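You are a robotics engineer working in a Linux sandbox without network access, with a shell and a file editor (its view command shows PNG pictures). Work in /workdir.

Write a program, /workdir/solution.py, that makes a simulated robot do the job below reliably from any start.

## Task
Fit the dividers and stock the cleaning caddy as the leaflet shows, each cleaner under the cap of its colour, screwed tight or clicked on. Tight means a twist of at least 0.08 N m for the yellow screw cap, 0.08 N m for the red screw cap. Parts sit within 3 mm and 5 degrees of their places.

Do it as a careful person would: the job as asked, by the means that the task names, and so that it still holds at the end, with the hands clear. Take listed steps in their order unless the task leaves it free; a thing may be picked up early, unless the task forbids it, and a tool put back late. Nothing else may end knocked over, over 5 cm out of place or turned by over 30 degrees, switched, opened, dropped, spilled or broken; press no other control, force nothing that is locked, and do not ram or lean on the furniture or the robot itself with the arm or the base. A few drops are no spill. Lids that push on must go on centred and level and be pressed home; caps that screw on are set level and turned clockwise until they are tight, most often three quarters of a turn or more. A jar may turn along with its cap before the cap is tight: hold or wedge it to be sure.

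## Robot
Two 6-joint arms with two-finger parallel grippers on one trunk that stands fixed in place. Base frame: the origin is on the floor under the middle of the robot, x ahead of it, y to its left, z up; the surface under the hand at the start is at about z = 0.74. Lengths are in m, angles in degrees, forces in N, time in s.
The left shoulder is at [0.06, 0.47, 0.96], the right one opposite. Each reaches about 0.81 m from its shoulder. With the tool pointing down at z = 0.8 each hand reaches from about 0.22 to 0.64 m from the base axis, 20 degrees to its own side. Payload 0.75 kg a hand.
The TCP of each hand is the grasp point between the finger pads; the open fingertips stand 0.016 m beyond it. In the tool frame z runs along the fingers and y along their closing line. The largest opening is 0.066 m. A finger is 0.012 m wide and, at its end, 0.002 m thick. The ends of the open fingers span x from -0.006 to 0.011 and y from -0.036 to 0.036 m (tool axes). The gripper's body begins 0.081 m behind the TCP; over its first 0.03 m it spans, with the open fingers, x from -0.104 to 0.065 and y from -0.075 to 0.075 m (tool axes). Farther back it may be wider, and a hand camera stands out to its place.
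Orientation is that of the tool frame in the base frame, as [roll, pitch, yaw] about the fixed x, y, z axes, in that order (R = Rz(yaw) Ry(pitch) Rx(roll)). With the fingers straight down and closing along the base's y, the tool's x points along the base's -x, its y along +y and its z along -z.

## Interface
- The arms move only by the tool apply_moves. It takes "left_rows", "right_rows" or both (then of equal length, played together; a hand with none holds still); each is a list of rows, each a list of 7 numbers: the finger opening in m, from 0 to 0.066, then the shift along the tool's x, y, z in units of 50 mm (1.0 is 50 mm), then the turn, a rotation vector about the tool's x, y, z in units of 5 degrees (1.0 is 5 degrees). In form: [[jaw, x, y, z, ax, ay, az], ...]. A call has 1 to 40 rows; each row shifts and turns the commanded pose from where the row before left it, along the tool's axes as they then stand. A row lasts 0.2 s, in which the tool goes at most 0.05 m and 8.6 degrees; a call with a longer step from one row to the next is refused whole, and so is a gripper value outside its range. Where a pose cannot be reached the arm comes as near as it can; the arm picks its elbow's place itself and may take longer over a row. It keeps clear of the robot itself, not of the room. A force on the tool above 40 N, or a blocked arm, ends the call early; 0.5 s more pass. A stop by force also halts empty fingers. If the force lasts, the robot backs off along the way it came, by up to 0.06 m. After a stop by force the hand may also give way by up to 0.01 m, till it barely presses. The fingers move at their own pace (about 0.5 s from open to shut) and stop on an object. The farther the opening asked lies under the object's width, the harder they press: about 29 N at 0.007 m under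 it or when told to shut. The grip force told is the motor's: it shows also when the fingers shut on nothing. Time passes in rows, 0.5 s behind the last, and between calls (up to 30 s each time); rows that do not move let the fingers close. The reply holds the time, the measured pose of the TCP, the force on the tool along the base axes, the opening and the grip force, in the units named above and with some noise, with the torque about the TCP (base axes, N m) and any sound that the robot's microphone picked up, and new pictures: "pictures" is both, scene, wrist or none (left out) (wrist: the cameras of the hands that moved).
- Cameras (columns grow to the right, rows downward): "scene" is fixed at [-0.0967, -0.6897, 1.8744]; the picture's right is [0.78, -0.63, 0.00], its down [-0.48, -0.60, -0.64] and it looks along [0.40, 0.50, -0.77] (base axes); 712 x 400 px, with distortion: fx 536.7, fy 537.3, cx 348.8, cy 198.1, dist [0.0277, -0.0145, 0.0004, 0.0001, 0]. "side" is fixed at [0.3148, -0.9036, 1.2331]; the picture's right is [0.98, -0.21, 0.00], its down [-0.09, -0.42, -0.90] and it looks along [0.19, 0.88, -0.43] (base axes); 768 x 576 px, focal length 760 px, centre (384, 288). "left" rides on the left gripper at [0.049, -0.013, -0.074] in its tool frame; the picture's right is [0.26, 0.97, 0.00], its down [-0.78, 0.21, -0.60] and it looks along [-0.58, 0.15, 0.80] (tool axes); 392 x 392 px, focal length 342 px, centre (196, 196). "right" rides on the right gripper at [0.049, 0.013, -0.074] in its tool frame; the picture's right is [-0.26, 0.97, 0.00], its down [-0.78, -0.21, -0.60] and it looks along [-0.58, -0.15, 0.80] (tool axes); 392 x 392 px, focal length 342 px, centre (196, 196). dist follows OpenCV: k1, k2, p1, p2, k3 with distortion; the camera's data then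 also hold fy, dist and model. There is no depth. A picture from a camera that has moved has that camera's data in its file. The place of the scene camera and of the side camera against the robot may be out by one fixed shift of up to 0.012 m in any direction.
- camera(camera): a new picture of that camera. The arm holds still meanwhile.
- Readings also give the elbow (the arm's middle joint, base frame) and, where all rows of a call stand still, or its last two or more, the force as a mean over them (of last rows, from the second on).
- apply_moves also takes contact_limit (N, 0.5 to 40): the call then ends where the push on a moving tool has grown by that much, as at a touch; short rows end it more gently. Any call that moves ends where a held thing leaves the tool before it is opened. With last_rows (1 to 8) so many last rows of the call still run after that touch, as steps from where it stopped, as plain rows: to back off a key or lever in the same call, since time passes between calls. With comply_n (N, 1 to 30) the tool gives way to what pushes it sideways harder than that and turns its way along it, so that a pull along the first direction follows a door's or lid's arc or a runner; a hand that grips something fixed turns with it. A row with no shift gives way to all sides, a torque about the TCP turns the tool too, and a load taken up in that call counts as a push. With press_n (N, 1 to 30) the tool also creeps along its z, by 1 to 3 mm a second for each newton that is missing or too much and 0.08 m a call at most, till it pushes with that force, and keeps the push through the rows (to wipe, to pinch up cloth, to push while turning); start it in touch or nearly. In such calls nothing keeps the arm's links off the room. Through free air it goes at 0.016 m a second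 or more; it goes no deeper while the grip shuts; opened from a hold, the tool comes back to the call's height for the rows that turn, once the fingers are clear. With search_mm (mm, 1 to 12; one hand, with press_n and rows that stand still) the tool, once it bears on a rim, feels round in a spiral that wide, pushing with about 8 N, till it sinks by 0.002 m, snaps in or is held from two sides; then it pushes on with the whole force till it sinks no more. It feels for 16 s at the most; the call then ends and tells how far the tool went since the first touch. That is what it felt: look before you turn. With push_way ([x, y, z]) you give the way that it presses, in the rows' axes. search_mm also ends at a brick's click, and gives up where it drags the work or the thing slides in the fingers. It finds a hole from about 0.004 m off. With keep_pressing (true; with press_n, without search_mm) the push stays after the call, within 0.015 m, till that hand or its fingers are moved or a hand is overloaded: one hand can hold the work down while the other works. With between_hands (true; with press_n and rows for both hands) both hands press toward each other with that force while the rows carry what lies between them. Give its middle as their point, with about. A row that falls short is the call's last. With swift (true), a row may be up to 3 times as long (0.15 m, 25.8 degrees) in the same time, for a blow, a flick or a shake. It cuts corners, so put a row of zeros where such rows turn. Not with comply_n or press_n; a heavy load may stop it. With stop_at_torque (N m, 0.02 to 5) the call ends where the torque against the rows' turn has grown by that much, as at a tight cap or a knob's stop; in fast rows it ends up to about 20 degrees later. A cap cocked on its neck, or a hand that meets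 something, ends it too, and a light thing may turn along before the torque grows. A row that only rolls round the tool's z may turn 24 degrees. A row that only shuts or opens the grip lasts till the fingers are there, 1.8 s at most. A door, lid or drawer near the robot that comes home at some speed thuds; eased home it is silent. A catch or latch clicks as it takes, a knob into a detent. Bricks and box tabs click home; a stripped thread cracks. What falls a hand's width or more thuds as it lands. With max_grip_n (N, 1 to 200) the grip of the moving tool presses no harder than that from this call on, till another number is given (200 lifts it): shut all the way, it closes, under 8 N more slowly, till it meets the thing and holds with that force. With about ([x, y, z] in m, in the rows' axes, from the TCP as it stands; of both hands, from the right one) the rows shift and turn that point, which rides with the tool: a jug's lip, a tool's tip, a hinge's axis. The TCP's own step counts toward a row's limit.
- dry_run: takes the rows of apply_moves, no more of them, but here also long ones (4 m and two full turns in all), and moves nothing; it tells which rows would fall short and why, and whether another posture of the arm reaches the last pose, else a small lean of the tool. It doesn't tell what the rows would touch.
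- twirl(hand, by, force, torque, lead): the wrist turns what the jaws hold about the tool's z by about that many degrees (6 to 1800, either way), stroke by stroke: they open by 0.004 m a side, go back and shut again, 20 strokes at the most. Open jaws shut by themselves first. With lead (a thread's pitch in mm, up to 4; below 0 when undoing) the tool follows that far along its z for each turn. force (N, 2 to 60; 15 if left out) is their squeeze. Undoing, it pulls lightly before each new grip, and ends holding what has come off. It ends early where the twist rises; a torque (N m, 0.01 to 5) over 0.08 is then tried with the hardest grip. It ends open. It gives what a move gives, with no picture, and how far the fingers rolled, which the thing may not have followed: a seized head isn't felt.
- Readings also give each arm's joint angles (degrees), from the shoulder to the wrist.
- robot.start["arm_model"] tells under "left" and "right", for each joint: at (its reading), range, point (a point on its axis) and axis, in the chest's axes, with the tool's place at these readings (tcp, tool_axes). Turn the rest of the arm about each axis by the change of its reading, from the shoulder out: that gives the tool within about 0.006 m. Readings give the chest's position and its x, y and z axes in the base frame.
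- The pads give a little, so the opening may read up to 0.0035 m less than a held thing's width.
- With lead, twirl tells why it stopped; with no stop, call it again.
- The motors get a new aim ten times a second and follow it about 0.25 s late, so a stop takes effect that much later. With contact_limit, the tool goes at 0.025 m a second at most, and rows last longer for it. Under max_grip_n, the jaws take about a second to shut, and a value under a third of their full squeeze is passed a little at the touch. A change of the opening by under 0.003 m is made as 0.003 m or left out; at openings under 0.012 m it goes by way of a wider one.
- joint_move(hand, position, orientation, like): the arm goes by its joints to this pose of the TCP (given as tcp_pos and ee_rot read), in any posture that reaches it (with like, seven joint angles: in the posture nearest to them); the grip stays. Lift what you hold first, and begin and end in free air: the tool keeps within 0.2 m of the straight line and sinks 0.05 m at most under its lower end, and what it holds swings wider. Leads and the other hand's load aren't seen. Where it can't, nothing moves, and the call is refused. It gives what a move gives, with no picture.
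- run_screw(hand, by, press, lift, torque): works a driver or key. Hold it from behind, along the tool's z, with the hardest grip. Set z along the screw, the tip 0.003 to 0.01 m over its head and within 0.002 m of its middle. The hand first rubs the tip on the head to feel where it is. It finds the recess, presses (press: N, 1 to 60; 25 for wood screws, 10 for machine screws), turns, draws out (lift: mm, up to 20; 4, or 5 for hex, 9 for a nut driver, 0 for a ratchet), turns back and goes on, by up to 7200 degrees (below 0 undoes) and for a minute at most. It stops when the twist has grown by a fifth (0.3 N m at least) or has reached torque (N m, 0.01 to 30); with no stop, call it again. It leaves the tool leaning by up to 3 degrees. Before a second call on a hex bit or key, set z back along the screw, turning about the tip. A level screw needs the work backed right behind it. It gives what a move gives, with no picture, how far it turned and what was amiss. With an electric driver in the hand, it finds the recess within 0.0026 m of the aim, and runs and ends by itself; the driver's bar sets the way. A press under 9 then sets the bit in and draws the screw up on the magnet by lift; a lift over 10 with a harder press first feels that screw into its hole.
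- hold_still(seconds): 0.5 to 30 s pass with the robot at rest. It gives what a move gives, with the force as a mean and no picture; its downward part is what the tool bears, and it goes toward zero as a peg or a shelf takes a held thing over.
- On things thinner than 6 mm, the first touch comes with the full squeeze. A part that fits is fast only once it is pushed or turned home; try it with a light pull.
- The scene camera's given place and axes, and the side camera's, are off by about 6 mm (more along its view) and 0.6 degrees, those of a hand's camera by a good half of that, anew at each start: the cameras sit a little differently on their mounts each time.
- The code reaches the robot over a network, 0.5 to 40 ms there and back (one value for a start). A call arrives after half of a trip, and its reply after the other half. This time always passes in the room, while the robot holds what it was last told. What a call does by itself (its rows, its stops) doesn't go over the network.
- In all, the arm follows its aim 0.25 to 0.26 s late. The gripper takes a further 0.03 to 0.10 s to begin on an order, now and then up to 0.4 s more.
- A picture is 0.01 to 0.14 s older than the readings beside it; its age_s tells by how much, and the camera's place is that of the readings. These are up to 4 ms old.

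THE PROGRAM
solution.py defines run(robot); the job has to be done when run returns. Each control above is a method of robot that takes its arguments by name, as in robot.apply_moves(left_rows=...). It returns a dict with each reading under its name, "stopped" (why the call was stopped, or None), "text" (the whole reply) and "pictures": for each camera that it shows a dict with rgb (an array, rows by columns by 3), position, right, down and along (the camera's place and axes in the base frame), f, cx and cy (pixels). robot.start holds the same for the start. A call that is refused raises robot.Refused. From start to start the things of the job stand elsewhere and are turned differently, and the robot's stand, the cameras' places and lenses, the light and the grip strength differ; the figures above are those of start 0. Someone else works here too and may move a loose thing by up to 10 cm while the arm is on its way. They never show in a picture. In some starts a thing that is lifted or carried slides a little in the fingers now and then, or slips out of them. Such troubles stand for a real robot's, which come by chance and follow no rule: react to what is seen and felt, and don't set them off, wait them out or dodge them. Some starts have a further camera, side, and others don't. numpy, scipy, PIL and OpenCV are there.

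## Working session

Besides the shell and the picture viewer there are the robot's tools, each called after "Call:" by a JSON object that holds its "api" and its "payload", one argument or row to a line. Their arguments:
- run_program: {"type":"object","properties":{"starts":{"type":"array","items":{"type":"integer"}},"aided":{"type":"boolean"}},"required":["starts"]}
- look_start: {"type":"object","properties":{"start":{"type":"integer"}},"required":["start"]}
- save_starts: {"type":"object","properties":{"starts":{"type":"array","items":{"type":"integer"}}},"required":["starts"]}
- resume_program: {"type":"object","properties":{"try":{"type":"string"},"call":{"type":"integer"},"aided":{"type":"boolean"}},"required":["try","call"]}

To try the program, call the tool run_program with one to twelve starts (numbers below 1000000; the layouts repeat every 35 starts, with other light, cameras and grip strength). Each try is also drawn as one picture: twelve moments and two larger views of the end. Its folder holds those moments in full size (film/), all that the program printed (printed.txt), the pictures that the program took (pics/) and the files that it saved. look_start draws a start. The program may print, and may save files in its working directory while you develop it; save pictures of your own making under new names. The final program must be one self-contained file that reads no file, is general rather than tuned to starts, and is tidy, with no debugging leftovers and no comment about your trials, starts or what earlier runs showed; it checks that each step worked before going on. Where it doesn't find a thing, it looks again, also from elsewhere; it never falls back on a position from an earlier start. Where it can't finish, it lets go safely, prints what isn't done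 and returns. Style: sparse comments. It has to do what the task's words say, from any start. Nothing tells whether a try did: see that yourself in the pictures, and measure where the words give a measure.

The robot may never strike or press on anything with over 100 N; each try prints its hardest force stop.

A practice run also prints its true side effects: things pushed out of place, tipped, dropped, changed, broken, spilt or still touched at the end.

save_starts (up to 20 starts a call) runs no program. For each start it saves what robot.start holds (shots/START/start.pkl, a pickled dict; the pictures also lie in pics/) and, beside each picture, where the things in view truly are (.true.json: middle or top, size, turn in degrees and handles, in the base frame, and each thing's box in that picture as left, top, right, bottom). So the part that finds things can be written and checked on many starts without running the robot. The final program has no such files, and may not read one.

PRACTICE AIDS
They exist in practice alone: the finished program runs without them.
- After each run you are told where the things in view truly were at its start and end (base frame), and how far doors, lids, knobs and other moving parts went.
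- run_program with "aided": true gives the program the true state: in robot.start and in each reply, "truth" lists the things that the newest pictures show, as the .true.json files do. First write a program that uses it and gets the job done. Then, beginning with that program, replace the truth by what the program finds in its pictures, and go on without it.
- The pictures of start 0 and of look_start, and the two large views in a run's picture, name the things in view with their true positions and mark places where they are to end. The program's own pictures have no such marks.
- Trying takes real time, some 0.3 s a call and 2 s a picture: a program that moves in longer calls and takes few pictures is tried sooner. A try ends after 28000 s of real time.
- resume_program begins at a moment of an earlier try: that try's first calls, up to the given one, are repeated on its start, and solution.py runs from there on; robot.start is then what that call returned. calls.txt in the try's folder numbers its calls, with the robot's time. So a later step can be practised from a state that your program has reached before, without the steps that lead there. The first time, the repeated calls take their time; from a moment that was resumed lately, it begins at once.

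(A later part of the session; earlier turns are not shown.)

```bash
cd /workdir && sed -n 1090,1620p solution.py
```

```text
        return [thing for thing in self.known() if thing.rides_on(arm)]

    def load_skin(self, arm, pitch):
        poses = {thing: inv(arm.where()) @ thing.where() for thing in self.load_of(arm)}
        points = [carry(T, skin(solid, pitch)) for thing, T in poses.items() for solid in thing.solids]
        return np.vstack([np.zeros((0, 3))] + points)

    def clearance(self, arm, T):
        """Room around the hand and its load in free travel; trays are allowed for by height alone."""
        hand = hand_skin(round(arm.width if arm.held else arm.jaw, 3))
        points = carry(T, np.vstack([hand, self.load_skin(arm, 0.015)]))
        return min(self.room(points, self.load_of(arm)), points[:, 2].min() - TABLE - 0.015)

    @staticmethod
    def route(arm, goals, pace, start=None):
        """A joint path through the goals, along straight lines where the joints allow; None if out of range."""
        q = arm.q if start is None else start
        path, T = [], arm.reached(q)
        for goal in goals:
            end = arm.joints(goal, -3 * DEG)
            if end is None:
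                return None
            rough = arm.side * (end[0] - q[0] - end[5] + q[5])
            change = goal[:3, :3] @ T[:3, :3].T
            turn = rough + wrap(heading(change) - rough)
            rest, shift = rotvec(about(2, -turn) @ change), goal[:3, 3] - T[:3, 3]
            n = int(max(norm(shift), np.hypot(turn, norm(rest)) / 3.5) / pace) + 1
            line = [arm.joints(frame(T[:3, 3] + f * shift, about(2, f * turn) @ rot(f * rest) @ T[:3, :3]), -5 * DEG)
                    for f in np.arange(1, n + 1) / n]
            if any(step is None for step in line) or np.abs(np.diff([q] + line, axis=0)).max() > 25 * DEG:
                line = list(np.linspace(q, end, int(norm((end - q) * LEVERS) / pace) + 2)[1:])
            path, T, q = path + line, goal, end
        return path

    def follow(self, paths, free=True):
        """Lead the arms along their joint paths."""
        before = {arm: arm.q for arm in paths}
        rows = {arm: arm.rows(path) for arm, path in paths.items()}
        count = max(map(len, rows.values()))
        rows = {arm: np.array(own + [[arm.jaw] + [0] * 6] * (count - len(own))) for arm, own in rows.items()}
        for first in range(0, count, 40):
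            part = {arm.name + "_rows": own[first:first + 40].tolist() for arm, own in rows.items()}
            reply = self.call("apply_moves", **part)
            stopped = reply["stopped"] or ("out of reach" if "out of reach" in reply["text"] else None)
            if stopped:
                for arm in paths:
                    arm.aim = arm.read
                raise Trouble(f"stopped on the way: {stopped}")
        for arm in self.arms:
            if arm.slipped():
                raise Trouble(f"the {arm.held.name} has slipped")
        for arm in paths if free else ():
            arm.learn(before[arm])

    def move(self, arm, *goals, pace=STEADY, free=True):
        path = self.route(arm, goals, pace)
        if path is None:
            raise Trouble(f"the {arm.name} hand does not reach that far")
        self.follow({arm: path}, free)

    def settle(self, arm, goal, point=(0, 0, 0), within=MM, tries=4):
        """Come down anew until this point of the tool is at its place; the joints stop a little at random."""
        for k in range(tries):
            miss = carry(goal, point) - carry(arm.where(), point)
            if norm(miss[:2]) < within * (1 + k / 8) and abs(miss[2]) < 3.5 * MM:
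                return
            self.move(arm, self.drawn_in(arm, raised(goal, 0.007)), goal, pace=0.005)

    @staticmethod
    def drawn_in(arm, T):
        """The pose itself if it is in reach, else the nearest such pose toward the shoulder."""
        inward = (arm.shoulder - T[:3, 3]) * (1, 1, 0)
        for step in np.arange(0, 0.16, 0.01):
            near = frame(T[:3, 3] + step * inward / norm(inward), T[:3, :3])
            if arm.joints(near) is not None:
                return near
        return T

    def leaned(self, arm, T, pivot):
        """The pose itself if it is in reach, else the pose tipped about the pivot until it is."""
        axis = about(2, self.bearing(arm, pivot))[:, 1]
        for angle in np.arange(0, 12) * DEG:
            near = frame(pivot, rot(-angle * axis)) @ frame(-pivot) @ T
            if arm.joints(near, -DEG) is not None:
                return near
        return T

    def way_to(self, arm, goal, start=None):
        """A joint path to the goal over everything in between."""
        here, best = arm.reached(arm.q if start is None else start), None
        pace, margin = (STEADY, 0.028) if arm.held else (FAST, 0.018)  # a load may have slid down in the fingers
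        at_ends = min(margin, self.clearance(arm, here) - MM, self.clearance(arm, goal) - MM)

        def wanted(T):
            return margin if min(norm((T - end)[:2, 3]) for end in (here, goal)) > 0.03 else at_ends

        for rise in (None, 0, 0.02, 0.04, 0.07, 0.1, 0.14):
            level = max(here[2, 3], goal[2, 3]) + (rise or 0)
            vias = [self.drawn_in(arm, raised(T, level - T[2, 3])) for T in (here, goal) if level > T[2, 3] + MM]
            path = self.route(arm, ([] if rise is None else vias) + [goal], pace, start)
            if path:
                spare = min(self.clearance(arm, T) - wanted(T) for T in map(arm.reached, path))
                if spare >= 0:
                    return path
                if best is None or spare > best[0] + 2 * MM:
                    best = spare, path
        if best is None:
            raise Trouble(f"the {arm.name} hand has no way to go")
        return best[1]

    def way_past(self, arm, goal):
        """A way to the goal past the other arm, if need be round by the arm's own side; None if there is none."""
        path = self.way_to(arm, goal)
        if self.brushes(arm, path):
            path = self.way_to(arm, self.home(arm))
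            path = path + self.way_to(arm, goal, path[-1])
        return None if self.brushes(arm, path) else path

    def travel(self, arm, goal):
        """Go to the goal, at half speed near the other arm; that one goes home if it is in the way."""
        path, other, eased = self.way_past(arm, goal), self.other(arm), [arm.q]
        if path is None:
            self.follow({other: self.way_to(other, self.home(other))})
        for q in path or self.way_to(arm, goal):
            eased += [(eased[-1] + q) / 2, q] if self.apart(arm, arm.reached(q)) < 0.05 else [q]
        self.follow({arm: eased[1:]})

    def brushes(self, arm, path):
        return min(self.apart(arm, arm.reached(q)) for q in path) < min(0.029, self.apart(arm, arm.where()) - MM)

    def back_off(self, arm, height):
        """Rise after a push or a stop."""
        goal = self.drawn_in(arm, raised(arm.where(), height))
        if arm.joints(goal, -3 * DEG) is None:
            goal = arm.reached(np.clip(arm.q - (0, height / LEVERS[1], 0, 0, 0, 0), LOWEST, HIGHEST))
        self.move(arm, goal, pace=0.015, free=False)
        self.take_aim(arm)

    def take_aim(self, arm):
        """Give the motors a known aim, where the arm stands."""
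        arm.aim = arm.chain(arm.q - arm.rest(arm.q))[0]
        self.call("joint_move", hand=arm.name, position=arm.aim[:3, 3].tolist(),
                  orientation=Rotation.from_matrix(arm.aim[:3, :3]).as_euler("xyz", degrees=True).tolist(),
                  like=np.degrees(np.insert(arm.q, 2, 0)).tolist())

    def jaws(self, arm, opening, **options):
        arm.jaw = float(np.clip(opening, 0, OPEN))
        return self.call("apply_moves", **{arm.name + "_rows": [[arm.jaw, 0, 0, 0, 0, 0, 0]]}, **options)

    @staticmethod
    def vantages(arm, target, yaw, lean, distance, swing):
        """Poses in reach whose camera has the target in the middle, each with its distance from the wish."""
        options = [(abs(turn) + abs(tip) + 90 * abs(scale - 1), turn, tip, scale) for turn, tip, scale in product(
            range(-swing, swing + 1, 15), range(-30, 41, 10), (1, 0.85, 1.15, 1.3, 1.5, 0.7))]
        for cost, turn, tip, scale in sorted(options, key=lambda option: option[0]):
            R = pointing(yaw + turn * DEG, lean + tip * DEG)
            T = frame(target - R @ carry(arm.camera.pose, UP * distance * scale), R)
            if T[2, 3] > TABLE + 0.08 and arm.joints(T, 6 * DEG) is not None:
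                yield cost, T

    def first_clear(self, arm, options, works=(), passes=()):
        """The first pose that has room, clear of where the other hand works and passes, and a way past the former."""
        works, passes = ([self.bones(self.other(arm), T) for T in poses] for poses in (works, passes))
        cut_off = []
        for _, T in options:
            homeward = (self.home(arm) - T)[:3, 3]
            way = [(frame(f * homeward) @ T, balls, 0.032 - 0.03 * f) for f in (0, 0.2, 0.4) for balls in works]
            way += [(T, balls, 0.032) for balls in passes]
            if all(self.apart(arm, P, balls) > least for P, balls, least in way) and self.clearance(arm, T) > 0.03:
                if not works or self.way_past(arm, T):
                    return T
                cut_off.append(T)
                if len(cut_off) == 8:
                    break
        if not cut_off:
            raise Trouble(f"the {arm.name} camera has no place to look from")
        return cut_off[0]

    def vantage(self, arm, target, yaw, lean, distance):
        return self.first_clear(arm, self.vantages(arm, target, yaw, lean, distance, 60))

    @staticmethod
    def bearing(arm, point):
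        return np.arctan2(*(point - arm.shoulder)[1::-1])

    @staticmethod
    def home(arm):
        return frame((0.3, -0.33 * arm.side, 1.0), pointing(arm.side * 25 * DEG))


# views over the table: the point in their middle, and the hand's turn and lean in degrees
SURVEY = {"left": ((0.54, 0.13, 0), (0.47, 0.27, -10), (0.45, 0.08, 15), (0.65, 0.15, -45, 10)),
          "right": ((0.55, -0.38, 0), (0.56, -0.35, 35), (0.52, -0.13, 0), (0.52, -0.1, -35))}


class Search(Body):
    """Finding the things."""

    def __init__(self, robot):
        super().__init__(robot)
        self.label_known = False

    def overview(self, arm, x, y, turn=0, lean=-8):
        target = np.array([x, y, TABLE + 0.03])
        return self.vantage(arm, target, self.bearing(arm, target) + turn * DEG, lean * DEG, 0.38)

    def study(self, arm, pic, wanted):
        if any(divider.pose is None or divider in wanted for divider in self.loose(self.dividers)):
            self.find_rack(arm, pic)
        shares = self.observe(arm, pic, self.known(), self.things)
        missing = [thing for thing in self.loose(self.caps + self.cleaners) if thing.pose is None or thing.doubted]
        for thing in dict.fromkeys(missing + wanted):
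            if shares.get(thing, 0) < GOOD_FIT and self.find(arm, pic, thing):
                shares[thing] = 1.0
        return shares

    def find_rack(self, arm, pic):
        """In their tray's clips the dividers hide each other's borders, so they are first found as one."""
        clips = {divider: y for divider, y in zip(self.dividers, CLIPS) if divider.parent is None}
        before, self.rack.solids = {divider: divider.pose for divider in clips}, rack_shape(clips)
        for divider in clips:
            divider.pose = None
        found = self.find(arm, pic, self.rack)
        for divider, y in clips.items():
            divider.pose = before[divider]
            if found:
                divider.put(standing(0, y * MM, 0), spread(1.5, 0.5, 0.7, 0.5), self.rack)
                divider.hand_to(None)

    def calibrate(self, arm, shots):
        """The fingers show where the camera sits on the hand; the picture that agrees best with the rest is used."""
        fits = []
        for pic in shots:
            arm.took(pic)
            fits.append(self.fit_fingers(arm, pic))
        fits = [fit for fit in fits if fit[2] and fit[2].share > 0.6]
        if fits:
            self.belief.fuse(*min(fits, key=lambda a: sum(norm((a[2].step - b[2].step)[:3]) for b in fits)))

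    def survey(self):
        """Look over the table. The pictures are gone through twice, as the first pass finds the wrists' errors."""
        shots = {arm: [] for arm in self.arms}
        for arm in self.arms:
            arm.jaw = OPEN
        for k in range(4):
            self.follow({arm: self.way_to(arm, self.overview(arm, *SURVEY[arm.name][k])) for arm in self.arms})
            for arm in self.arms:
                shots[arm].append(self.snap(arm))
        for arm in self.arms:
            arm.gains = white_balance(shots[arm])
            shots[arm] = [Picture(data, arm.gains) for data in shots[arm]]
            self.calibrate(arm, shots[arm])
        prior = self.belief.P.copy()
        for _ in range(2):
            self.belief.P, self.label_known = prior.copy(), False
            for thing in [*self.things, self.rack]:
                thing.pose = None
            for arm in self.arms:
                arm.errors[[0, *range(6, 18)]] = 0
            for k in range(4):
                for arm in self.arms:
                    arm.took(shots[arm][k])
                for arm in self.arms:
                    self.study(arm, shots[arm][k], [self.caddy] if self.caddy.pose is None else [])
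                    self.read_label(arm, shots[arm][k])

    def read_label(self, arm, pic):
        side = self.label_side(arm, pic) if self.caddy.pose is not None and not self.label_known else 0
        if side:
            self.label_known = True
            self.caddy.pose = self.caddy.pose @ standing(0, 0, 0, (side < 0) * np.pi)

    def seek(self, arm, thing):
        """Look for a thing around its last known place, then all over the table."""
        spots = [] if thing.pose is None else [(*thing.centre()[:2], turn) for turn in (0, 40, -40)]
        tries = [(arm, spot) for spot in spots + list(SURVEY[arm.name])]
        tries += [(each, (x, -y * each.side, turn)) for each in (arm, self.other(arm))
                  for x, y, turn in product((0.55, 0.33), (0.1, 0.28, 0.45), (-25, 25))]
        for each, spot in tries:
            if each.held:
                continue
            try:
                self.travel(each, self.overview(each, *spot))
            except Trouble:
                continue
            if self.study(each, self.shoot(each), [thing]).get(thing, 0) > GOOD_FIT:
                return
        raise Trouble(f"the {thing.name} cannot be found")

    def find_label(self):
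        arm = self.right
        for k in range(6):
            if self.label_known:
                return
            T = self.caddy.where()
            facing = heading(T) + np.pi / 2
            facing = wrap(facing - self.bearing(arm, T[:3, 3]), np.pi) + self.bearing(arm, T[:3, 3]) + (k % 2) * np.pi
            eye = arm if k < 4 else self.left
            try:
                self.travel(eye, self.vantage(eye, self.caddy.centre(), wrap(facing), 0, 0.28 + 0.04 * (k // 2)))
            except Trouble:
                continue
            pic = self.shoot(eye)
            self.study(eye, pic, [self.caddy])
            self.read_label(eye, pic)
        if not self.label_known:
            raise Trouble("the caddy's label cannot be seen")


PAD = np.array([1.5, 0, 6]) * MM
TIP = np.array([3.5, 0, 14.9]) * MM
SQUEEZE = {"push cap": 14}
GRIP_HEIGHTS = {"bottle": (75, 80), "shaker": (76,), "can": (88,)}
Grip = namedtuple("Grip", "cost tool point width opening")


def gripping(cost, point, R, width, opening, pad=PAD):
    point = np.array(point, float)
    return Grip(cost, frame(point - R @ pad, R), point, width, opening)


class Handling(Search):
    """Choosing grips, and picking things up and letting them go."""

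    def __init__(self, robot):
        super().__init__(robot)
        self.failed = []

    def grips(self, arm, thing):
        """Ways to take a thing, as tool poses in the thing's frame."""
        if thing is self.caddy:
            spots, rolls = (0, 12, -12), (0, 5, -5, 10, -10)
            for side, x, yaw, lean, roll in product((1, -1), spots, (0, 180), range(-10, 41, 10), rolls):
                yield gripping(abs(x) + abs(lean) + 5 * abs(roll), np.array([x, side * 68, 49]) * MM,
                               pointing(yaw * DEG, lean * DEG, roll * DEG), 3 * MM, 0.03)
        elif thing.kind == "divider":
            spots = (0, 18, 55, 70, 82) if thing is self.dividers[0] else (18, 32, 45)
            for x, side, yaw, lean, roll in product(spots, (1, -1), (0, 180), range(0, 41, 10), range(-36, 37, 3)):
                yield gripping(0.12 * x + 0.3 * lean + 2 * abs(roll), np.array([side * x, 0, 45]) * MM,
                               pointing(yaw * DEG, lean * DEG, roll * DEG), 3 * MM, 0.02)
        else:
            piece = self.cap_on(thing) or thing
            base, width = heading(thing.where()), 2 * piece.half[0]
            heights = GRIP_HEIGHTS.get(piece.kind, (max(12, 700 * piece.height),))
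            foot = 0 if piece is thing else piece.pose[2, 3]
            yaws = base + np.arange(4) * np.pi / 2 if piece.kind == "bottle" else np.radians(np.arange(-180, 180, 15))
            rolls = (0, 3, -3) if piece in self.cleaners else (0,)
            for height, yaw, lean, roll, slack in product(heights, yaws, range(0, 36, 5), rolls, (18, 9)):
                turn = abs(wrap(yaw - self.bearing(arm, thing.centre()))) / DEG
                regrip = 100 if lean and thing.kind == "screw cap" else 0
                yield gripping(height - heights[0] + lean + regrip + 6 * abs(roll) + 0.2 * turn + 2 * (18 - slack),
                               UP * (foot + height * MM), pointing(yaw - base, lean * DEG, roll * DEG),
                               width, min(OPEN, width + slack * MM), PAD * UP if piece.kind == "screw cap" else PAD)

    def taking(self, thing, grip):
        """The tool's pose for a grip. A divider's lean is not followed: held so, it would jam in its clips."""
        T = thing.where()
        if thing in self.dividers:
            T = standing(*carry(T, grip.point), heading(T)) @ frame(-grip.point)
        return T @ grip.tool

    def hand_room(self, T, jaw, thing):
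        return self.room(carry(T, hand_skin(round(jaw, 3))), [thing, self.cap_on(thing)])

    def squared(self, thing, tool, point):
        """The tool's pose on the thing once the fingers have squeezed it square."""
        across = tool[:3, 1] * (1, 1, 0)
        if thing.kind in ("caddy", "divider", "bottle") and not self.cap_on(thing):
            across = np.rint(across / np.abs(across).max() * 0.7)
        turn = np.cross(tool[:3, 1], across / norm(across))
        R = rot(turn * np.arcsin(norm(turn)) / max(norm(turn), 1e-9)) @ tool[:3, :3]
        return frame(point - R @ (carry(inv(tool), point) * (1, 0, 1)), R)

    def choose(self, arm, thing, places, lift, rise):
        """The easiest grip that has room and reach where the thing stands, and at one of its places if it has any."""
        options, grips = [], list(self.grips(arm, thing))
        for tool in self.failed:
            grips = [grip._replace(cost=grip.cost + 30 * (tool[:3, 0] @ grip.tool[:3, 0] > 0.75)) for grip in grips]
        for grip in sorted(grips, key=lambda grip: grip.cost):
            if options and grip.cost > min(option[0] for option in options):
                break
            tool = self.taking(thing, grip)
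            if arm.joints(tool, 3 * DEG) is None or arm.joints(raised(tool, lift)) is None:
                continue
            spare = self.hand_room(tool, grip.opening, thing)
            if spare > MM and not places:
                options.append((grip.cost, grip, None))
            held = self.squared(thing, grip.tool, grip.point)
            for extra, place in places if spare > MM else ():
                tool = place @ held
                if arm.joints(tool, 4 * DEG) is not None and arm.joints(raised(tool, rise), 2 * DEG) is not None:
                    tool = raised(tool, 0.006 if thing.kind == "divider" else 0)
                    room = min(spare, self.hand_room(tool, min(OPEN, grip.width + 0.01), thing))
                    if room > MM:
                        options.append((grip.cost + extra + 4 * max(0, 7 - room / MM), grip, place))
        if not options:
            raise Trouble(f"no grip on the {thing.name} is in reach")
        return min(options, key=lambda option: option[0])[1:]

    def reach_for(self, arm, thing, grip):
        """Look at a thing from close by and bring the open fingers down around it."""
        hover = max(thing.height - grip.point[2], 0.008) + 0.03
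        arm.jaw = OPEN
        self.travel(arm, self.drawn_in(arm, raised(self.taking(thing, grip), hover)))
        thing.loosen(spread(2, 0.2, 1.5 if thing.kind == "divider" else 0, 1))
        pic = self.shoot(arm)
        shares = self.observe(arm, pic, self.known(), [thing])
        seen = max(shares.get(thing, 0), shares.get(self.cap_on(thing), 0)) > GOOD_FIT
        if len(self.failed) > 1:  # in poor light its paint has to do
            seen = seen or self.filled(arm.camera.where(), pic, thing, thing.where())[1] > 0.7
        self.failed.append(grip.tool)
        if not seen:
            raise Trouble(f"the {thing.name} is not where it was")
        arm.jaw = grip.opening
        tool = self.leaned(arm, self.taking(thing, grip), carry(thing.where(), grip.point))
        self.move(arm, self.drawn_in(arm, raised(tool, hover - 0.014)), pace=SLOW)
        self.move(arm, tool, pace=SLOW)
        if arm.where()[2, 3] > tool[2, 3] + (0.004 if arm.force[2] > 15 else 0.009):
            raise Trouble(f"the fingers do not come down around the {thing.name}")
        self.settle(arm, tool, within=2.5 * MM, tries=2)
        self.failed.pop()
        return tool

    def pick(self, arm, thing, grip, lift):
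        tool = self.reach_for(arm, thing, grip)
        if thing.kind == "divider":  # tip it about its foot, or it would lever its tray along
            arm.jaw, foot = 0.009, carry(inv(tool) @ thing.where(), grip.point * (1, 1, 0.2))
            self.move(arm, tool @ frame((0, foot[1], 0)), pace=SLOW)
        self.jaws(arm, 0, max_grip_n=SQUEEZE.get((self.cap_on(thing) or thing).kind, 200))
        if not grip.width - 5 * MM < arm.width < grip.width + 6 * MM or arm.width < MM:
            raise Trouble(f"the fingers missed the {thing.name}")
        thing.origin, on_tray = thing.where(), thing.parent is None
        thing.hand_to(arm)
        thing.pose = inv(self.squared(thing, inv(thing.pose), grip.point))
        arm.held, arm.gripped = thing, min(arm.width, grip.width)
        thing.slide(1, spread(1.5, 1.5, 0.1 if self.cap_on(thing) else 0.6 if thing in self.cleaners else 2, 1.5))
        for other in self.loose(self.things) if on_tray else ():  # the tray may have shifted
            if other is not self.caddy and (other in self.cleaners) == (thing in self.cleaners):
                other.loosen(spread(6, 0, 0, 2) if thing.kind == "divider" else spread(1, 0, 0, 0.3))
        lifted = self.drawn_in(arm, raised(arm.where(), lift))
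        self.move(arm, lifted, pace=0.015)
        if thing in self.dividers and arm.where()[2, 3] < lifted[2, 3] - 0.014:
            self.failed.append(grip.tool)
            self.lower_back(arm)
            raise Trouble(f"the {thing.name} sticks")

    def holding(self, arm, pose):
        """The tool's pose that puts its load at this pose."""
        return self.leaned(arm, pose @ inv(arm.held.pose), pose[:3, 3])

    def release(self, arm, parent):
        thing, arm.held = arm.held, None
        thing.hand_to(parent)
        self.jaws(arm, arm.width + 0.011)
        return thing

    def let_go(self, arm, parent, height=0.05):
        self.release(arm, parent)
        self.move(arm, self.drawn_in(arm, raised(arm.where(), height)), pace=0.015)
        self.jaws(arm, OPEN)

    @staticmethod
    def stand(thing, z, sigmas):
        thing.put(standing(*thing.pose[:2, 3], z, heading(thing.pose)), sigmas, thing.parent)

    def put_back(self, arm):
        self.travel(arm, self.holding(arm, raised(arm.held.origin, 0.02)))
        self.look(arm, [arm.held])
        self.lower_back(arm)

    def lower_back(self, arm):
        thing = arm.held
        self.move(arm, self.holding(arm, thing.origin), pace=0.005, free=False)
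        self.let_go(arm, None)
        thing.put(thing.origin, spread(4, 1, 0.5, 4))

    def press(self, arm, point, forces, sound):
        """Push straight down with the fingertips, harder from one force to the next until the sound is heard."""
        options = []
        for turn in range(-90, 91, 30):
            R = pointing(self.bearing(arm, point) + turn * DEG)
            tool = self.leaned(arm, frame(point - R @ TIP, R), point)
            if arm.joints(tool, -DEG) is not None:
                room = min(0.015, self.hand_room(raised(tool, 0.02), 0.012, None), self.apart(arm, tool) / 2)
                options.append((room - abs(turn) * 2e-5, tool))
        if not options:
            raise Trouble(f"the {arm.name} hand does not reach that far")
        tool, arm.jaw = max(options, key=lambda option: option[0])[1], 0.012
        self.travel(arm, self.drawn_in(arm, raised(tool, 0.02)))
        self.move(arm, raised(tool, 0.005), pace=0.005)
        self.settle(arm, raised(tool, 0.005), TIP, 1.5 * MM)
        q = arm.joints(tool, -3 * DEG)
        give, reached = arm.give(q, TIP, -UP), 0
        for force in forces:
            self.follow({arm: [q + f * give for f in [*np.linspace(reached, force, 6), force, force]]}, free=False)
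            reached = force
            if sound in self.heard:
                break
        way_up = [arm.joints(self.drawn_in(arm, raised(tool, dz)), -5 * DEG) for dz in (0.01, 0.02, 0.035)]
        self.follow({arm: [q + f * give for f in np.linspace(reached, 0, 6)] + way_up}, free=False)
        self.jaws(arm, OPEN)


class Placing(Handling):
    """One hand brings a part to its seat while the other one watches."""

    def __init__(self, robot):
        super().__init__(robot)
        self.sides = []

    def host(self, part):
        return self.cleaners[self.caps.index(part)] if part in self.caps else self.caddy

    def seats(self, part):
        """The poses that a part may take on its host, each with a cost."""
        if part is self.dividers[0]:
            return [(0, standing(0, 0, CADDY_FLOOR, yaw)) for yaw in (0, np.pi)]
        if part in self.dividers:
            side = 1 if part is self.dividers[1] else -1
            return [(0, standing(side * CELL[0] / 2, 0, CADDY_FLOOR, yaw)) for yaw in (np.pi / 2, -np.pi / 2)]
        yaw = heading(part.where()) - heading(self.host(part).where())
        if part in self.caps:
            return [(0.05 * abs(turn), standing(0, 0, CAP_SEATS[self.host(part).kind], yaw + turn * DEG))
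                    for turn in range(-90, 91, 15)]
        _, _, column, row = STOCK[self.cleaners.index(part)]
        if part.kind == "bottle":
            yaw -= wrap(yaw, np.pi / 2)
        return [(100 * abs(turn), standing(column * CELL[0], row * CELL[1], CADDY_FLOOR, yaw + turn * np.pi / 2))
                for turn in (0, 1, -1)]

    def off(self, part, seat):
```

```bash
cd /workdir && sed -n 1620,2167p solution.py
```

```text
    def off(self, part, seat):
        return gap(self.host(part).where() @ seat, part.where())

    def over(self, arm, height):
        """The tool's pose that holds its load this high over its seat."""
        return self.holding(arm, self.host(arm.held).where() @ raised(arm.held.seat, height))

    @staticmethod
    def sight(origin, points, screens):
        distance, pieces = np.linalg.norm(points - origin, axis=1), []
        for solids, T in screens:
            T = frame(-origin) @ T
            pieces += [(None, solid, T) for solid in solids]
        return (cast(pieces, (points - origin) / distance[:, None])[1] > distance).mean()

    def post(self, worker, part, target, works, passes=()):
        """Send the free hand to where its camera has a good sight of the other one's work, from a fresh side."""
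        eye, tool = self.other(worker), works[0]
        shift = tool @ inv(worker.where())
        watched = {thing: shift @ thing.where() for thing in self.load_of(worker)} or {part: part.where()}
        if part in self.caps:
            watched[self.host(part)] = self.host(part).where()
        points = np.vstack([carry(T, skin(solid, 0.015)) for thing, T in watched.items() for solid in thing.solids])
        points = points[points[:, 2] > points[:, 2].max() - 0.045]
        points = points[::1 + len(points) // 80]
        walls = MM * np.array(block((-104, 0, 104), (-69, 69), (0, 62)))
        walls = carry(watched.get(self.caddy, self.caddy.where()), walls)
        screens = [(finger_shapes(round(worker.width, 4), False) + GRIPPER, tool), ([ROBOT_STAND], np.eye(4))]
        near = [(thing.solids, thing.where()) for thing in self.known()
                if thing not in watched and norm(thing.centre() - target) < 0.16]
        options = []
        for cost, T in self.vantages(eye, target, self.bearing(eye, target), 12 * DEG, 0.25, 90):
            lens = carry(T, eye.camera.pose[:3, 3])
            side = (lens - target) / norm(lens - target)
            stale = max([ramp(side @ used, 0.7, 0.95) for used in self.sides[-2:]], default=0)
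            edge_on = max(0, 0.5 - abs(watched[part][:3, 1] @ side)) if part in self.dividers else 0
            flat = max(0, (0.35 if part in self.caps else 0.55) - side[2])
            seen = self.sight(lens, points, screens + near) + 0.6 * self.sight(lens, walls, screens)
            remote = 2 * max(0, norm(lens - target) - 0.25) + 0.4 * ramp(lens[0], 0.19, 0.04)
            options.append((0.0015 * cost + 0.4 * stale + edge_on + 1.5 * flat + remote - seen, T))
        eye.jaw = OPEN
        self.travel(eye, self.first_clear(eye, sorted(options, key=lambda option: option[0]), works, passes))
        side = eye.camera.where()[:3, 3] - target
        self.sides.append(side / norm(side))

    def watch(self, part):
        """Both cameras look at a part and its host; a host that is out of their sight is trusted."""
        host = self.host(part)
        arms = self.arms[::-1] if part.parent in self.cleaners else self.arms  # a cap's height shows best from aside
        seen = [self.look(arm, [self.caddy, host, part]) for arm in arms]
        found = {thing for shares in seen for thing, share in shares.items()
                 if share > (FAIR_FIT if thing.parent in self.arms else GOOD_FIT)}
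        found |= {thing.parent for thing in found - {part}}
        for thing in (host, part):
            if thing not in found and (thing is part or any(thing in shares for shares in seen)):
                raise Trouble(f"the {thing.name} is not seen where it should be")

    def take(self, arm, part, lift, rise):
        """Pick a part up, unless it is in the hand already, by a grip that also suits its seat."""
        if arm.held is None:
            T = self.host(part).where()
            grip, place = self.choose(arm, part, [(cost, T @ seat) for cost, seat in self.seats(part)], lift, rise)
            part.seat = inv(T) @ place
            self.pick(arm, part, grip, lift)

    def bring(self, arm, rise, sweep=()):
        part, tool = arm.held, self.over(arm, 0)
        target = carry(self.host(part).where() @ part.seat, UP * (0 if part in self.caps else 0.06))
        self.approach(arm, self.over(arm, rise), part, target, [tool, raised(tool, rise), *sweep])

    def approach(self, arm, goal, part, target, works):
        self.post(arm, part, target, works, [arm.reached(q) for q in self.way_to(arm, goal)])
        self.travel(arm, goal)

    def line_up(self, arm, height, within):
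        """Look and correct until the load hangs this high over its seat."""
        part, aim = arm.held, height
        for k in range(5):
            self.watch(part)
            off = self.off(part, raised(part.seat, height))
            if off[2] < 5 * MM and norm(off[:2]) < within * (1 + k / 5) and norm(off[3:]) < (1.5 + k) * DEG:
                return
            if k and off[2] < -3 * MM:  # it may be dragging
                aim += 3 * MM
            self.move(arm, self.over(arm, aim), pace=SLOW)
            self.settle(arm, self.over(arm, aim), part.pose[:3, 3], within, 2)
        raise Trouble(f"the {part.name} does not come over its place")

    def set_down(self, arm):
        cleaner = arm.held
        for k in range(4):
            if k:
                self.move(arm, self.over(arm, 0.007), pace=0.004)
                cleaner.slide(1, spread(0.6, 1, 0.1 if self.cap_on(cleaner) else 0.4, 0.3))
            self.line_up(arm, 0.007, 3 * MM)
            self.move(arm, self.over(arm, 0.5 * MM), pace=0.004, free=False)
            if norm(self.off(cleaner, cleaner.seat)[:2]) < (1.3 + 0.25 * k) * MM:
                break
        self.caddy.loosen(spread(1, 0, 0, 0.5))
        self.let_go(arm, self.caddy, 0.06)
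        self.stand(cleaner, CADDY_FLOOR, spread(2, 0.3, 0.2, 3))
        self.watch(cleaner)


STROKE = 100 * DEG
TWIST = 0.15
PUSHES = (14, 21, 28, 33)


class Capping(Placing):
    """Screwing and clicking caps on, with the left hand."""

    def sweep(self, cap, centre):
        """The tool's poses through that stroke about a screw cap which leaves the open fingers the most room."""
        options = []
        for yaw in np.radians(np.arange(-180, 180, 10)):
            poses = [frame(centre, pointing(yaw - turn)) for turn in np.linspace(0, STROKE, 7)]
            joints = [self.left.joints(T, 3 * DEG) for T in poses]
            if all(q is not None for q in joints) and np.abs(np.diff(joints, axis=0)).max() < 1:
                room = min(self.room(carry(T, hand_skin(OPEN)), [cap, self.host(cap)]) for T in poses)
                options.append((min(room, 0.012) - 0.002 * abs(joints[3][5]), poses))
        if not options:
            raise Trouble(f"the {cap.name} is out of reach")
        return max(options, key=lambda option: option[0])[1]

    @staticmethod
    def held_square(cap):
        return tilt(cap.pose) < 4.5 * DEG and norm(inv(cap.pose)[:2, 3]) < 4 * MM

    def set_on(self, cap):
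        """Lower a cap until it rests on its cleaner; returns whether the hand holds it ready for turning."""
        arm, cleaner, sweep = self.left, self.host(cap), ()
        rest, above = CAP_RESTS[cleaner.kind] - CAP_SEATS[cleaner.kind], cleaner.height - CAP_SEATS[cleaner.kind]
        self.take(arm, cap, above + 0.012, above + 0.018)
        if cap.kind == "screw cap" and self.held_square(cap):
            sweep = self.sweep(cap, self.over(arm, rest)[:3, 3])
            cap.seat = standing(*cap.seat[:3, 3], heading(inv(cleaner.where()) @ sweep[0] @ cap.pose))
        self.bring(arm, above + 0.018, sweep)
        for _ in range(2):
            self.line_up(arm, above + 0.006, 1.3 * MM)
            self.move(arm, self.over(arm, rest - 0.002), pace=0.003, free=False)
            cleaner.loosen(spread(1, 0, 0.5, 1))
            cap.slide(0.3)
            self.watch(cap)
            off = self.off(cap, raised(cap.seat, rest))
            if norm(off[:2]) < 3 * MM and off[2] < 4.5 * MM and norm(off[3:5]) < 5 * DEG:
                return bool(sweep) and self.held_square(cap)
            self.move(arm, self.drawn_in(arm, raised(arm.where(), above + 0.01)), pace=SLOW, free=False)
            cleaner.loosen(spread(1, 0, 0.5, 1))
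        raise Trouble(f"the {cap.name} does not sit level on the {cleaner.name}")

    def leave_on(self, cap, height):
        """The fingers have let go: the cap is taken to lie on its cleaner, which may have been shifted."""
        self.left.held = None
        cap.put(standing(0, 0, height), spread(0.7, 2.5, 1.5, 0), self.host(cap))
        self.host(cap).hand_to(self.caddy)
        self.stand(self.host(cap), CADDY_FLOOR, spread(3, 0.3, 0.2, 12 if cap.kind == "screw cap" else 1))
        self.caddy.loosen(spread(1, 0, 0, 0.5))

    def sits(self, cap, height):
        """Whether a cap lies level on its cleaner, no higher than this; in doubt it is looked at from other sides."""
        for k in range(3):
            if k:
                cap.loosen(spread(1, 3, 2, 0))
                self.post(self.left, cap, cap.centre(), [self.left.where()])
            self.watch(cap)
            off = self.off(cap, standing(0, 0, height))
            if norm(off[:2]) < 3 * MM and off[2] < 3 * MM and norm(off[3:5]) < 5 * DEG:
                return True
        return False

    def lay_down(self, cap):
        rest = CAP_RESTS[self.host(cap).kind]
        self.let_go(self.left, self.host(cap), 0.035)
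        self.leave_on(cap, rest)
        if not self.sits(cap, rest):
            raise Trouble(f"the {cap.name} lies askew")

    def fasten(self, cap):
        cap.put(standing(0, 0, CAP_SEATS[self.host(cap).kind]), spread(0.15, 0.4, 0.1, 0), self.host(cap))
        cap.fast = True

    def click_on(self, cap):
        arm, cleaner = self.left, self.host(cap)
        if cap.parent is not cleaner or not self.sits(cap, CAP_RESTS[cleaner.kind]):
            self.heard = ""
            self.set_on(cap)
            self.lay_down(cap)
        if "snap" not in self.heard:
            self.press(arm, cap.top(), PUSHES, "snap")
            self.leave_on(cap, CAP_SEATS[cleaner.kind])
        if not self.sits(cap, CAP_SEATS[cleaner.kind]) or "snap" not in self.heard:
            raise Trouble(f"the {cap.name} does not click on")
        self.fasten(cap)

    def straddle(self, cap):
        """Bring the open fingers down on both sides of a screw cap that lies on its bottle."""
        arm = self.left
        sweep, arm.jaw = self.sweep(cap, cap.top()), 2 * cap.half[0] + 0.016
        self.approach(arm, self.drawn_in(arm, raised(sweep[0], 0.03)), cap, cap.centre(), sweep)
        self.move(arm, sweep[0], pace=SLOW)
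        self.settle(arm, sweep[0], within=2 * MM, tries=2)

    def screw_on(self, cap):
        """Turn the cap stroke by stroke; it is tight when the bottle, wedged in its cell, stops three in a row."""
        arm, bottle, stops = self.left, self.host(cap), 0
        if cap.parent is not bottle and not self.set_on(cap):
            self.lay_down(cap)
        if cap.parent is bottle:
            self.straddle(cap)
        start = raised(arm.where(), min(0, cap.top()[2] - arm.where()[2, 3]) - 0.002)
        self.leave_on(cap, CAP_SEATS["bottle"] + 0.002)
        for stroke in range(16):
            if stroke:
                arm.jaw = 2 * cap.half[0] + 0.014
                self.move(arm, start, free=False)
            reply = self.call("twirl", hand=arm.name, by=STROKE / DEG, force=15, torque=TWIST, lead=3)
            arm.jaw, stopped = min(arm.width, OPEN), reply["stopped"] or ""
            self.take_aim(arm)
            if "nothing" in stopped:
                raise Trouble(f"the fingers have lost the {cap.name}")
            stops = stops + 1 if "torque asked" in stopped else 0
            if stops == 3:
                break
        self.move(arm, self.drawn_in(arm, raised(arm.where(), 0.04)), pace=0.015)
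        self.jaws(arm, OPEN)
        ran_down = stops == 3 and stroke > 7
        if not self.sits(cap, (CAP_RESTS if ran_down else CAP_SEATS)["bottle"]):
            self.unscrew(cap)
            raise Trouble(f"the {cap.name} did not take the thread")
        if stops < 3:
            raise Trouble(f"the {cap.name} is not tight yet")
        self.fasten(cap)

    def unscrew(self, cap):
        arm = self.left
        self.straddle(cap)
        self.call("twirl", hand=arm.name, by=-900, force=20, lead=-3)
        if arm.width < 2 * cap.half[0] + 0.003:
            arm.jaw, arm.held, arm.gripped = 0, cap, arm.width
            cap.put(frame(PAD * UP + UP * 0.7 * cap.height, pointing(0)), spread(2, 3, 2, 0), arm)
        else:
            arm.jaw = min(arm.width, OPEN)
        self.take_aim(arm)


BENCH = standing(0.3, 0.03, TABLE, -np.pi / 2)
ATTEMPTS = 6


class Job(Capping):
    """The leaflet's steps, each checked and tried again if need be."""

    tray_place = None

    def hand_for(self, thing):
        return self.left if thing in self.caps + self.dividers else self.right

    def at_bench(self, slack):
        off = gap(self.caddy.where(), BENCH)
        return self.caddy.parent is None and norm(off[:2]) < 0.012 * slack and abs(off[5]) < 6 * DEG * slack

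    def fetch_caddy(self, caddy):
        """Bring the caddy to where both hands reach it upright, its label to the front."""
        arm, eye = self.right, self.left
        for _ in range(4):
            if self.at_bench(1):
                return
            if arm.held is None:
                turn = wrap(heading(BENCH) - heading(caddy.where()))
                places = [(200 * f, standing(*BENCH[:3, 3] + (0.05 * f, -0.1 * f, 0), heading(BENCH) - f * turn))
                          for f in (0, 0.3, 0.6, 1)]
                grip, caddy.seat = self.choose(arm, caddy, places, 0.03, 0.03)
                self.travel(eye, self.home(eye))
                self.pick(arm, caddy, grip, 0.03)
            place, routes = caddy.seat, []
            for x, y, lift in product((0.34, 0.38, 0.3), (-0.04, -0.09, 0.02), (0.03, 0.05)):
                vias = [standing(x, y, TABLE + lift, heading(T)) for T in (caddy.where(), place)]
                path = self.route(arm, [self.holding(arm, T) for T in vias + [raised(place, lift)]], STEADY)
                if path:
                    routes.append((min(0.01, *(self.clearance(arm, arm.reached(q)) for q in path)), path))
            if not routes:
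                raise Trouble("the caddy has no way to go")
            self.follow({arm: max(routes, key=lambda route: route[0])[1]})
            if eye.held is None:
                self.post(arm, caddy, caddy.centre(), [self.holding(arm, place), arm.where()])
            self.look(eye, [caddy])
            self.move(arm, self.holding(arm, raised(place, 0.008)), pace=SLOW)
            self.look(eye, [caddy])
            self.move(arm, self.holding(arm, place), pace=0.005, free=False)
            self.let_go(arm, None)
            self.stand(caddy, TABLE, spread(3, 0.2, 0.1, 2))
            self.watch(caddy)
        raise Trouble("the caddy is not at the work place")

    def slide_tray(self, shift):
        """Slide the tray of dividers and caps, with the fingers astride its nearest divider."""
        arm, handle, load = self.left, self.dividers[2], self.loose(self.dividers + self.caps)
        grip, _ = self.choose(arm, handle, [], 0.03, 0.03)
        tool = frame(shift + 0.006 * shift / norm(shift)) @ self.reach_for(arm, handle, grip)
        arm.jaw = 0.012
        self.move(arm, self.leaned(arm, tool, tool[:3, 3]), pace=0.005, free=False)
        self.rack.pose = frame(shift) @ self.rack.pose
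        for thing in load:
            thing.doubted = True
            if thing in self.dividers:
                thing.put(frame(shift) @ thing.pose, spread(6, 1, 2, 4))
        self.jaws(arm, 0.026)
        self.back_off(arm, 0.05)
        for thing in load:
            if thing.doubted:
                self.seek(arm, thing)

    def bring_in_reach(self, divider):
        """Draw the tray nearer if a slanted grip would jam a divider in its clips; slide it back for the last."""
        arm, last = self.left, self.dividers[2]
        upright = [grip.tool for grip in self.grips(arm, divider) if abs(grip.tool[2, 1]) < 10 * DEG]
        for _ in range(3):
            T, beyond = divider.where(), 0
            away = T[:3, 1] * (1, 1, 0) * np.sign((T[:3, 3] - arm.shoulder) @ T[:3, 1])
            while beyond < 0.1 and all(arm.joints(frame(-beyond * away) @ T @ G, 3 * DEG) is None for G in upright):
                beyond += 0.003
            drawn = (self.tray_place - last.centre()) @ away
            if divider is not last and beyond > 0.01:
                self.slide_tray(-(0.7 * beyond + 0.008) * away)
            elif divider is last and drawn > 0.035:
                self.slide_tray((drawn - 0.02) * away)
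            else:
                return

    def lead_in(self, divider):
        """Dip one end into its guide, clear of the wall, and slide it up to the wall so that the other end clears."""
        end, seat = np.sign(inv(divider.pose)[0, 3]) or 1, self.caddy.where() @ divider.seat
        poses = [frame((end * along, 0, height), about(1, end * dip / divider.half[0]))
                 for height, along, dip in MM * np.array([(72, -3.5, 6), (58, -3.5, 6), (58, 2, 6), (47, 2.5, 3)])]
        return [self.holding(self.left, seat @ pose) for pose in poses]

    def fit_divider(self, divider):
        arm = self.left
        if divider.origin is None:
            self.bring_in_reach(divider)
        if not self.seated(divider):
            self.take(arm, divider, 0.04, 0.086)
            self.bring(arm, 0.086)
            self.line_up(arm, 0.072, 1.8 * MM)
            for height, way in ((0.042, self.lead_in(divider)), (0.022, ()), (0.004, ())):
                self.move(arm, *way, self.over(arm, height), pace=0.004, free=False)
                self.caddy.loosen(spread(2 if way else 1, 0, 0, 0.7))
                divider.slide(0.25)
                self.watch(divider)
                off = self.off(divider, divider.seat)
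                if off[2] > height + 0.01 or norm(off[3:5]) > 3.5 * DEG:
                    raise Trouble(f"the {divider.name} does not go down")
            self.let_go(arm, self.caddy)
            divider.put(divider.seat, spread(1, 2.5, 1.2, 0.7), self.caddy)
            self.watch(divider)
            if not self.seated(divider):
                raise Trouble(f"the {divider.name} is not down in its place")
        divider.put(divider.seat, spread(0.4, 0.3, 0.4, 0.2), self.caddy)
        divider.fast = True

    def seated(self, divider):
        """Its ends are hidden by the walls, which also hold them: what counts is its height and its face."""
        if divider.seat is None or divider.parent in self.arms:
            return False
        off = gap(np.eye(4), inv(self.caddy.where() @ divider.seat) @ divider.where())
        return abs(off[0]) < 0.012 and abs(off[1]) < 4.5 * MM and off[2] < 4 * MM and norm(off[3:]) < 5 * DEG

    def off_cell(self, cleaner):
        return self.off(cleaner, self.seats(cleaner)[0][1])

    def in_cell(self, cleaner):
        off = self.off_cell(cleaner)
        return cleaner.parent not in self.arms and norm(off[:2]) < 0.015 and off[2] < 0.01

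    def centred(self, cleaner, within):
        off = self.off_cell(cleaner)
        return self.in_cell(cleaner) and norm(off[:2]) < within and abs(off[5]) < within / MM * 1.5 * DEG

    def stock(self, cleaner):
        arm = self.right
        if not self.in_cell(cleaner):
            self.take(arm, cleaner, 0.03, 0.075)
            self.bring(arm, 0.075)
            cleaner.slide(0.4)
            self.watch(cleaner)
            self.bring(arm, 0.075)
            self.line_up(arm, 0.073, 3 * MM)
            for height, pace in ((0.04, 0.005), (0.007, SLOW)):
                self.move(arm, self.over(arm, height), pace=pace, free=False)
                self.caddy.loosen(spread(1, 0, 0, 0.5))
                if self.off(cleaner, cleaner.seat)[2] > height + 0.01:
                    raise Trouble(f"the {cleaner.name} does not go down")
            self.set_down(arm)
        if not self.in_cell(cleaner):
            raise Trouble(f"the {cleaner.name} is not in its cell")
        cleaner.hand_to(self.caddy)

    def centre(self, cleaner):
        """Lift a closed cleaner a little by its cap, and stand it square in the middle of its cell."""
        tries, lead = 0, np.zeros(3)
        while not self.centred(cleaner, (1.6 + 0.12 * tries) * MM):
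            if tries == 4:
                raise Trouble(f"the {cleaner.name} is not in the middle of its cell")
            if tries:  # aim off by a part of the last miss
                miss = self.off_cell(cleaner)[:3] @ self.caddy.where()[:3, :3] * (1, 1, 0)
                lead -= np.clip(0.4 * miss, -1.5 * MM, 1.5 * MM)
            self.take(self.left, cleaner, 0.007, 0.007)
            cleaner.seat = frame(lead) @ cleaner.seat
            self.bring(self.left, 0.007)
            self.set_down(self.left)
            tries += 1

    def inspect(self, caddy):
        """Measure the stocked caddy from four sides, and put right what the fingers have nudged."""
        closed = [cleaner for cleaner, cap in zip(self.cleaners, self.caps) if cap.fast]
        for k in range(4):
            self.stand(caddy, TABLE, spread(3, 0.2, 0.02, 2))
            for cleaner in closed:
                self.stand(cleaner, CADDY_FLOOR, spread(2, 0.3, 0.02, 2))
                self.fasten(self.cap_on(cleaner))
            found = set()
            for arm, turn in product(self.arms, (35, -35)):
                target = carry(caddy.where(), (0.03 * arm.side, 0, 0.08))
                self.travel(arm, self.vantage(arm, target, self.bearing(arm, target) + turn * DEG, -10 * DEG, 0.27))
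                found |= {thing for thing, share in self.look(arm, [caddy, *self.caps]).items() if share > GOOD_FIT}
            for thing in [caddy, *closed]:
                if not found & {thing, self.cap_on(thing)}:
                    raise Trouble(f"the {thing.name} is not seen where it should be")
            astray = [cleaner for cleaner in closed if not self.centred(cleaner, (1.75 + 0.15 * k) * MM)]
            if not astray:
                return
            for cleaner in astray:
                self.centre(cleaner)
        raise Trouble("not every cleaner stays in the middle of its cell")

    def after_slip(self, arm):
        """An open cleaner may still hang by its neck; any other load is taken to stand below the fingers."""
        thing = arm.held
        if thing in self.cleaners and not self.cap_on(thing) and arm.width > 5 * MM:
            slid = thing.height - 0.007 - carry(inv(thing.pose), TIP)[2]
            thing.pose, arm.gripped = thing.pose @ frame(-slid * UP), arm.width
            thing.slide(1)
            if thing.where()[2, 3] > TABLE + TRAY + 0.012:
                return
        print(f"the {thing.name} slipped out")
        arm.held = None
        thing.hand_to(None)
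        self.stand(thing, TABLE if thing is self.caddy else TABLE + TRAY, spread(10, 2, 0.2, 10))

    def come_clear(self):
        """Let go of what has slipped or was missed, and raise both hands."""
        for arm in self.arms:
            if arm.slipped():
                self.after_slip(arm)
        for arm in self.arms:
            if arm.held is None:
                self.jaws(arm, arm.width + 0.011)
            self.back_off(arm, 0.03 if arm.where()[2, 3] > 0.88 else 0.06)
            if arm.held is None:
                self.jaws(arm, OPEN)

    def recover(self, thing, afresh):
        """Find the thing and its host again; afresh, a held thing is first put back for a new grip."""
        self.come_clear()
        for arm in self.arms if afresh else ():
            if arm.held:
                self.put_back(arm)
            self.belief.fade(arm.slots[:12], 1, ARM_ERRORS / 3)
        for lost in dict.fromkeys([self.caddy, self.host(thing), thing]):
            if not any(lost.rides_on(arm) for arm in self.arms) and not (lost.parent and self.cap_on(lost)):
                self.seek(self.hand_for(lost), lost)
        if thing is not self.caddy and not self.at_bench(4) and not any(map(self.in_cell, self.cleaners)):
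            if self.right.held in self.cleaners:
                self.put_back(self.right)
            self.fetch_caddy(self.caddy)

    def attempt(self, step, thing):
        self.sides, self.failed = [], []
        for k in range(ATTEMPTS):
            try:
                if k:
                    self.recover(thing, afresh=k % 3 == 0)
                step(thing)
                return True
            except (Trouble, np.linalg.LinAlgError) as trouble:
                print(f"trouble: {trouble}")
        return False

    def prepare(self, _):
        self.survey()
        for thing in self.things:
            if thing.pose is None:
                self.seek(self.hand_for(thing), thing)
        self.find_label()
        self.tray_place = self.dividers[2].centre()

    def steps(self):
        """What to do, with what, how it is called, and whether the later steps depend on it."""
        yield self.prepare, self.caddy, "find the things", True
        yield self.fetch_caddy, self.caddy, "bring the caddy to the work place", True
        for divider in self.dividers:
            yield self.fit_divider, divider, f"fit the {divider.name}", True
        for cleaner in self.cleaners:
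            yield self.stock, cleaner, f"stock the {cleaner.name}", True
        for cleaner, cap in zip(self.cleaners, self.caps):
            yield self.screw_on if cap.kind == "screw cap" else self.click_on, cap, f"close the {cleaner.name}", False
            if cap.fast:
                yield self.centre, cleaner, f"centre the {cleaner.name}", False
        yield self.inspect, self.caddy, "check the stocked caddy", False

    def empty_hands(self):
        self.come_clear()
        for arm in self.arms:
            try:
                if arm.held:
                    self.put_back(arm)
            except Trouble:
                down = [arm.jaw, *(arm.where()[:3, :3].T @ -UP * 0.1).tolist(), 0, 0, 0]
                self.call("apply_moves", **{arm.name + "_rows": [down] * 40}, contact_limit=15)
                arm.aim = arm.read
                self.release(arm, None)
                self.back_off(arm, 0.08)

    def work(self):
        """Go through the steps and take the hands away; returns what is left undone."""
        undone, stuck = [], False
        for step, thing, name, needed in self.steps():
            if stuck:
                undone.append(name)
            elif not self.attempt(step, thing):
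                undone.append(name)
                try:
                    self.empty_hands()
                    stuck = needed
                except Trouble:
                    stuck = True
        for arm in self.arms:
            try:
                self.travel(arm, self.home(arm))
            except Trouble:
                undone.append(f"take the {arm.name} hand away")
        return undone


def run(robot):
    undone = Job(robot).work()
    print("not done: " + "; ".join(undone) if undone else "the caddy is stocked")
```

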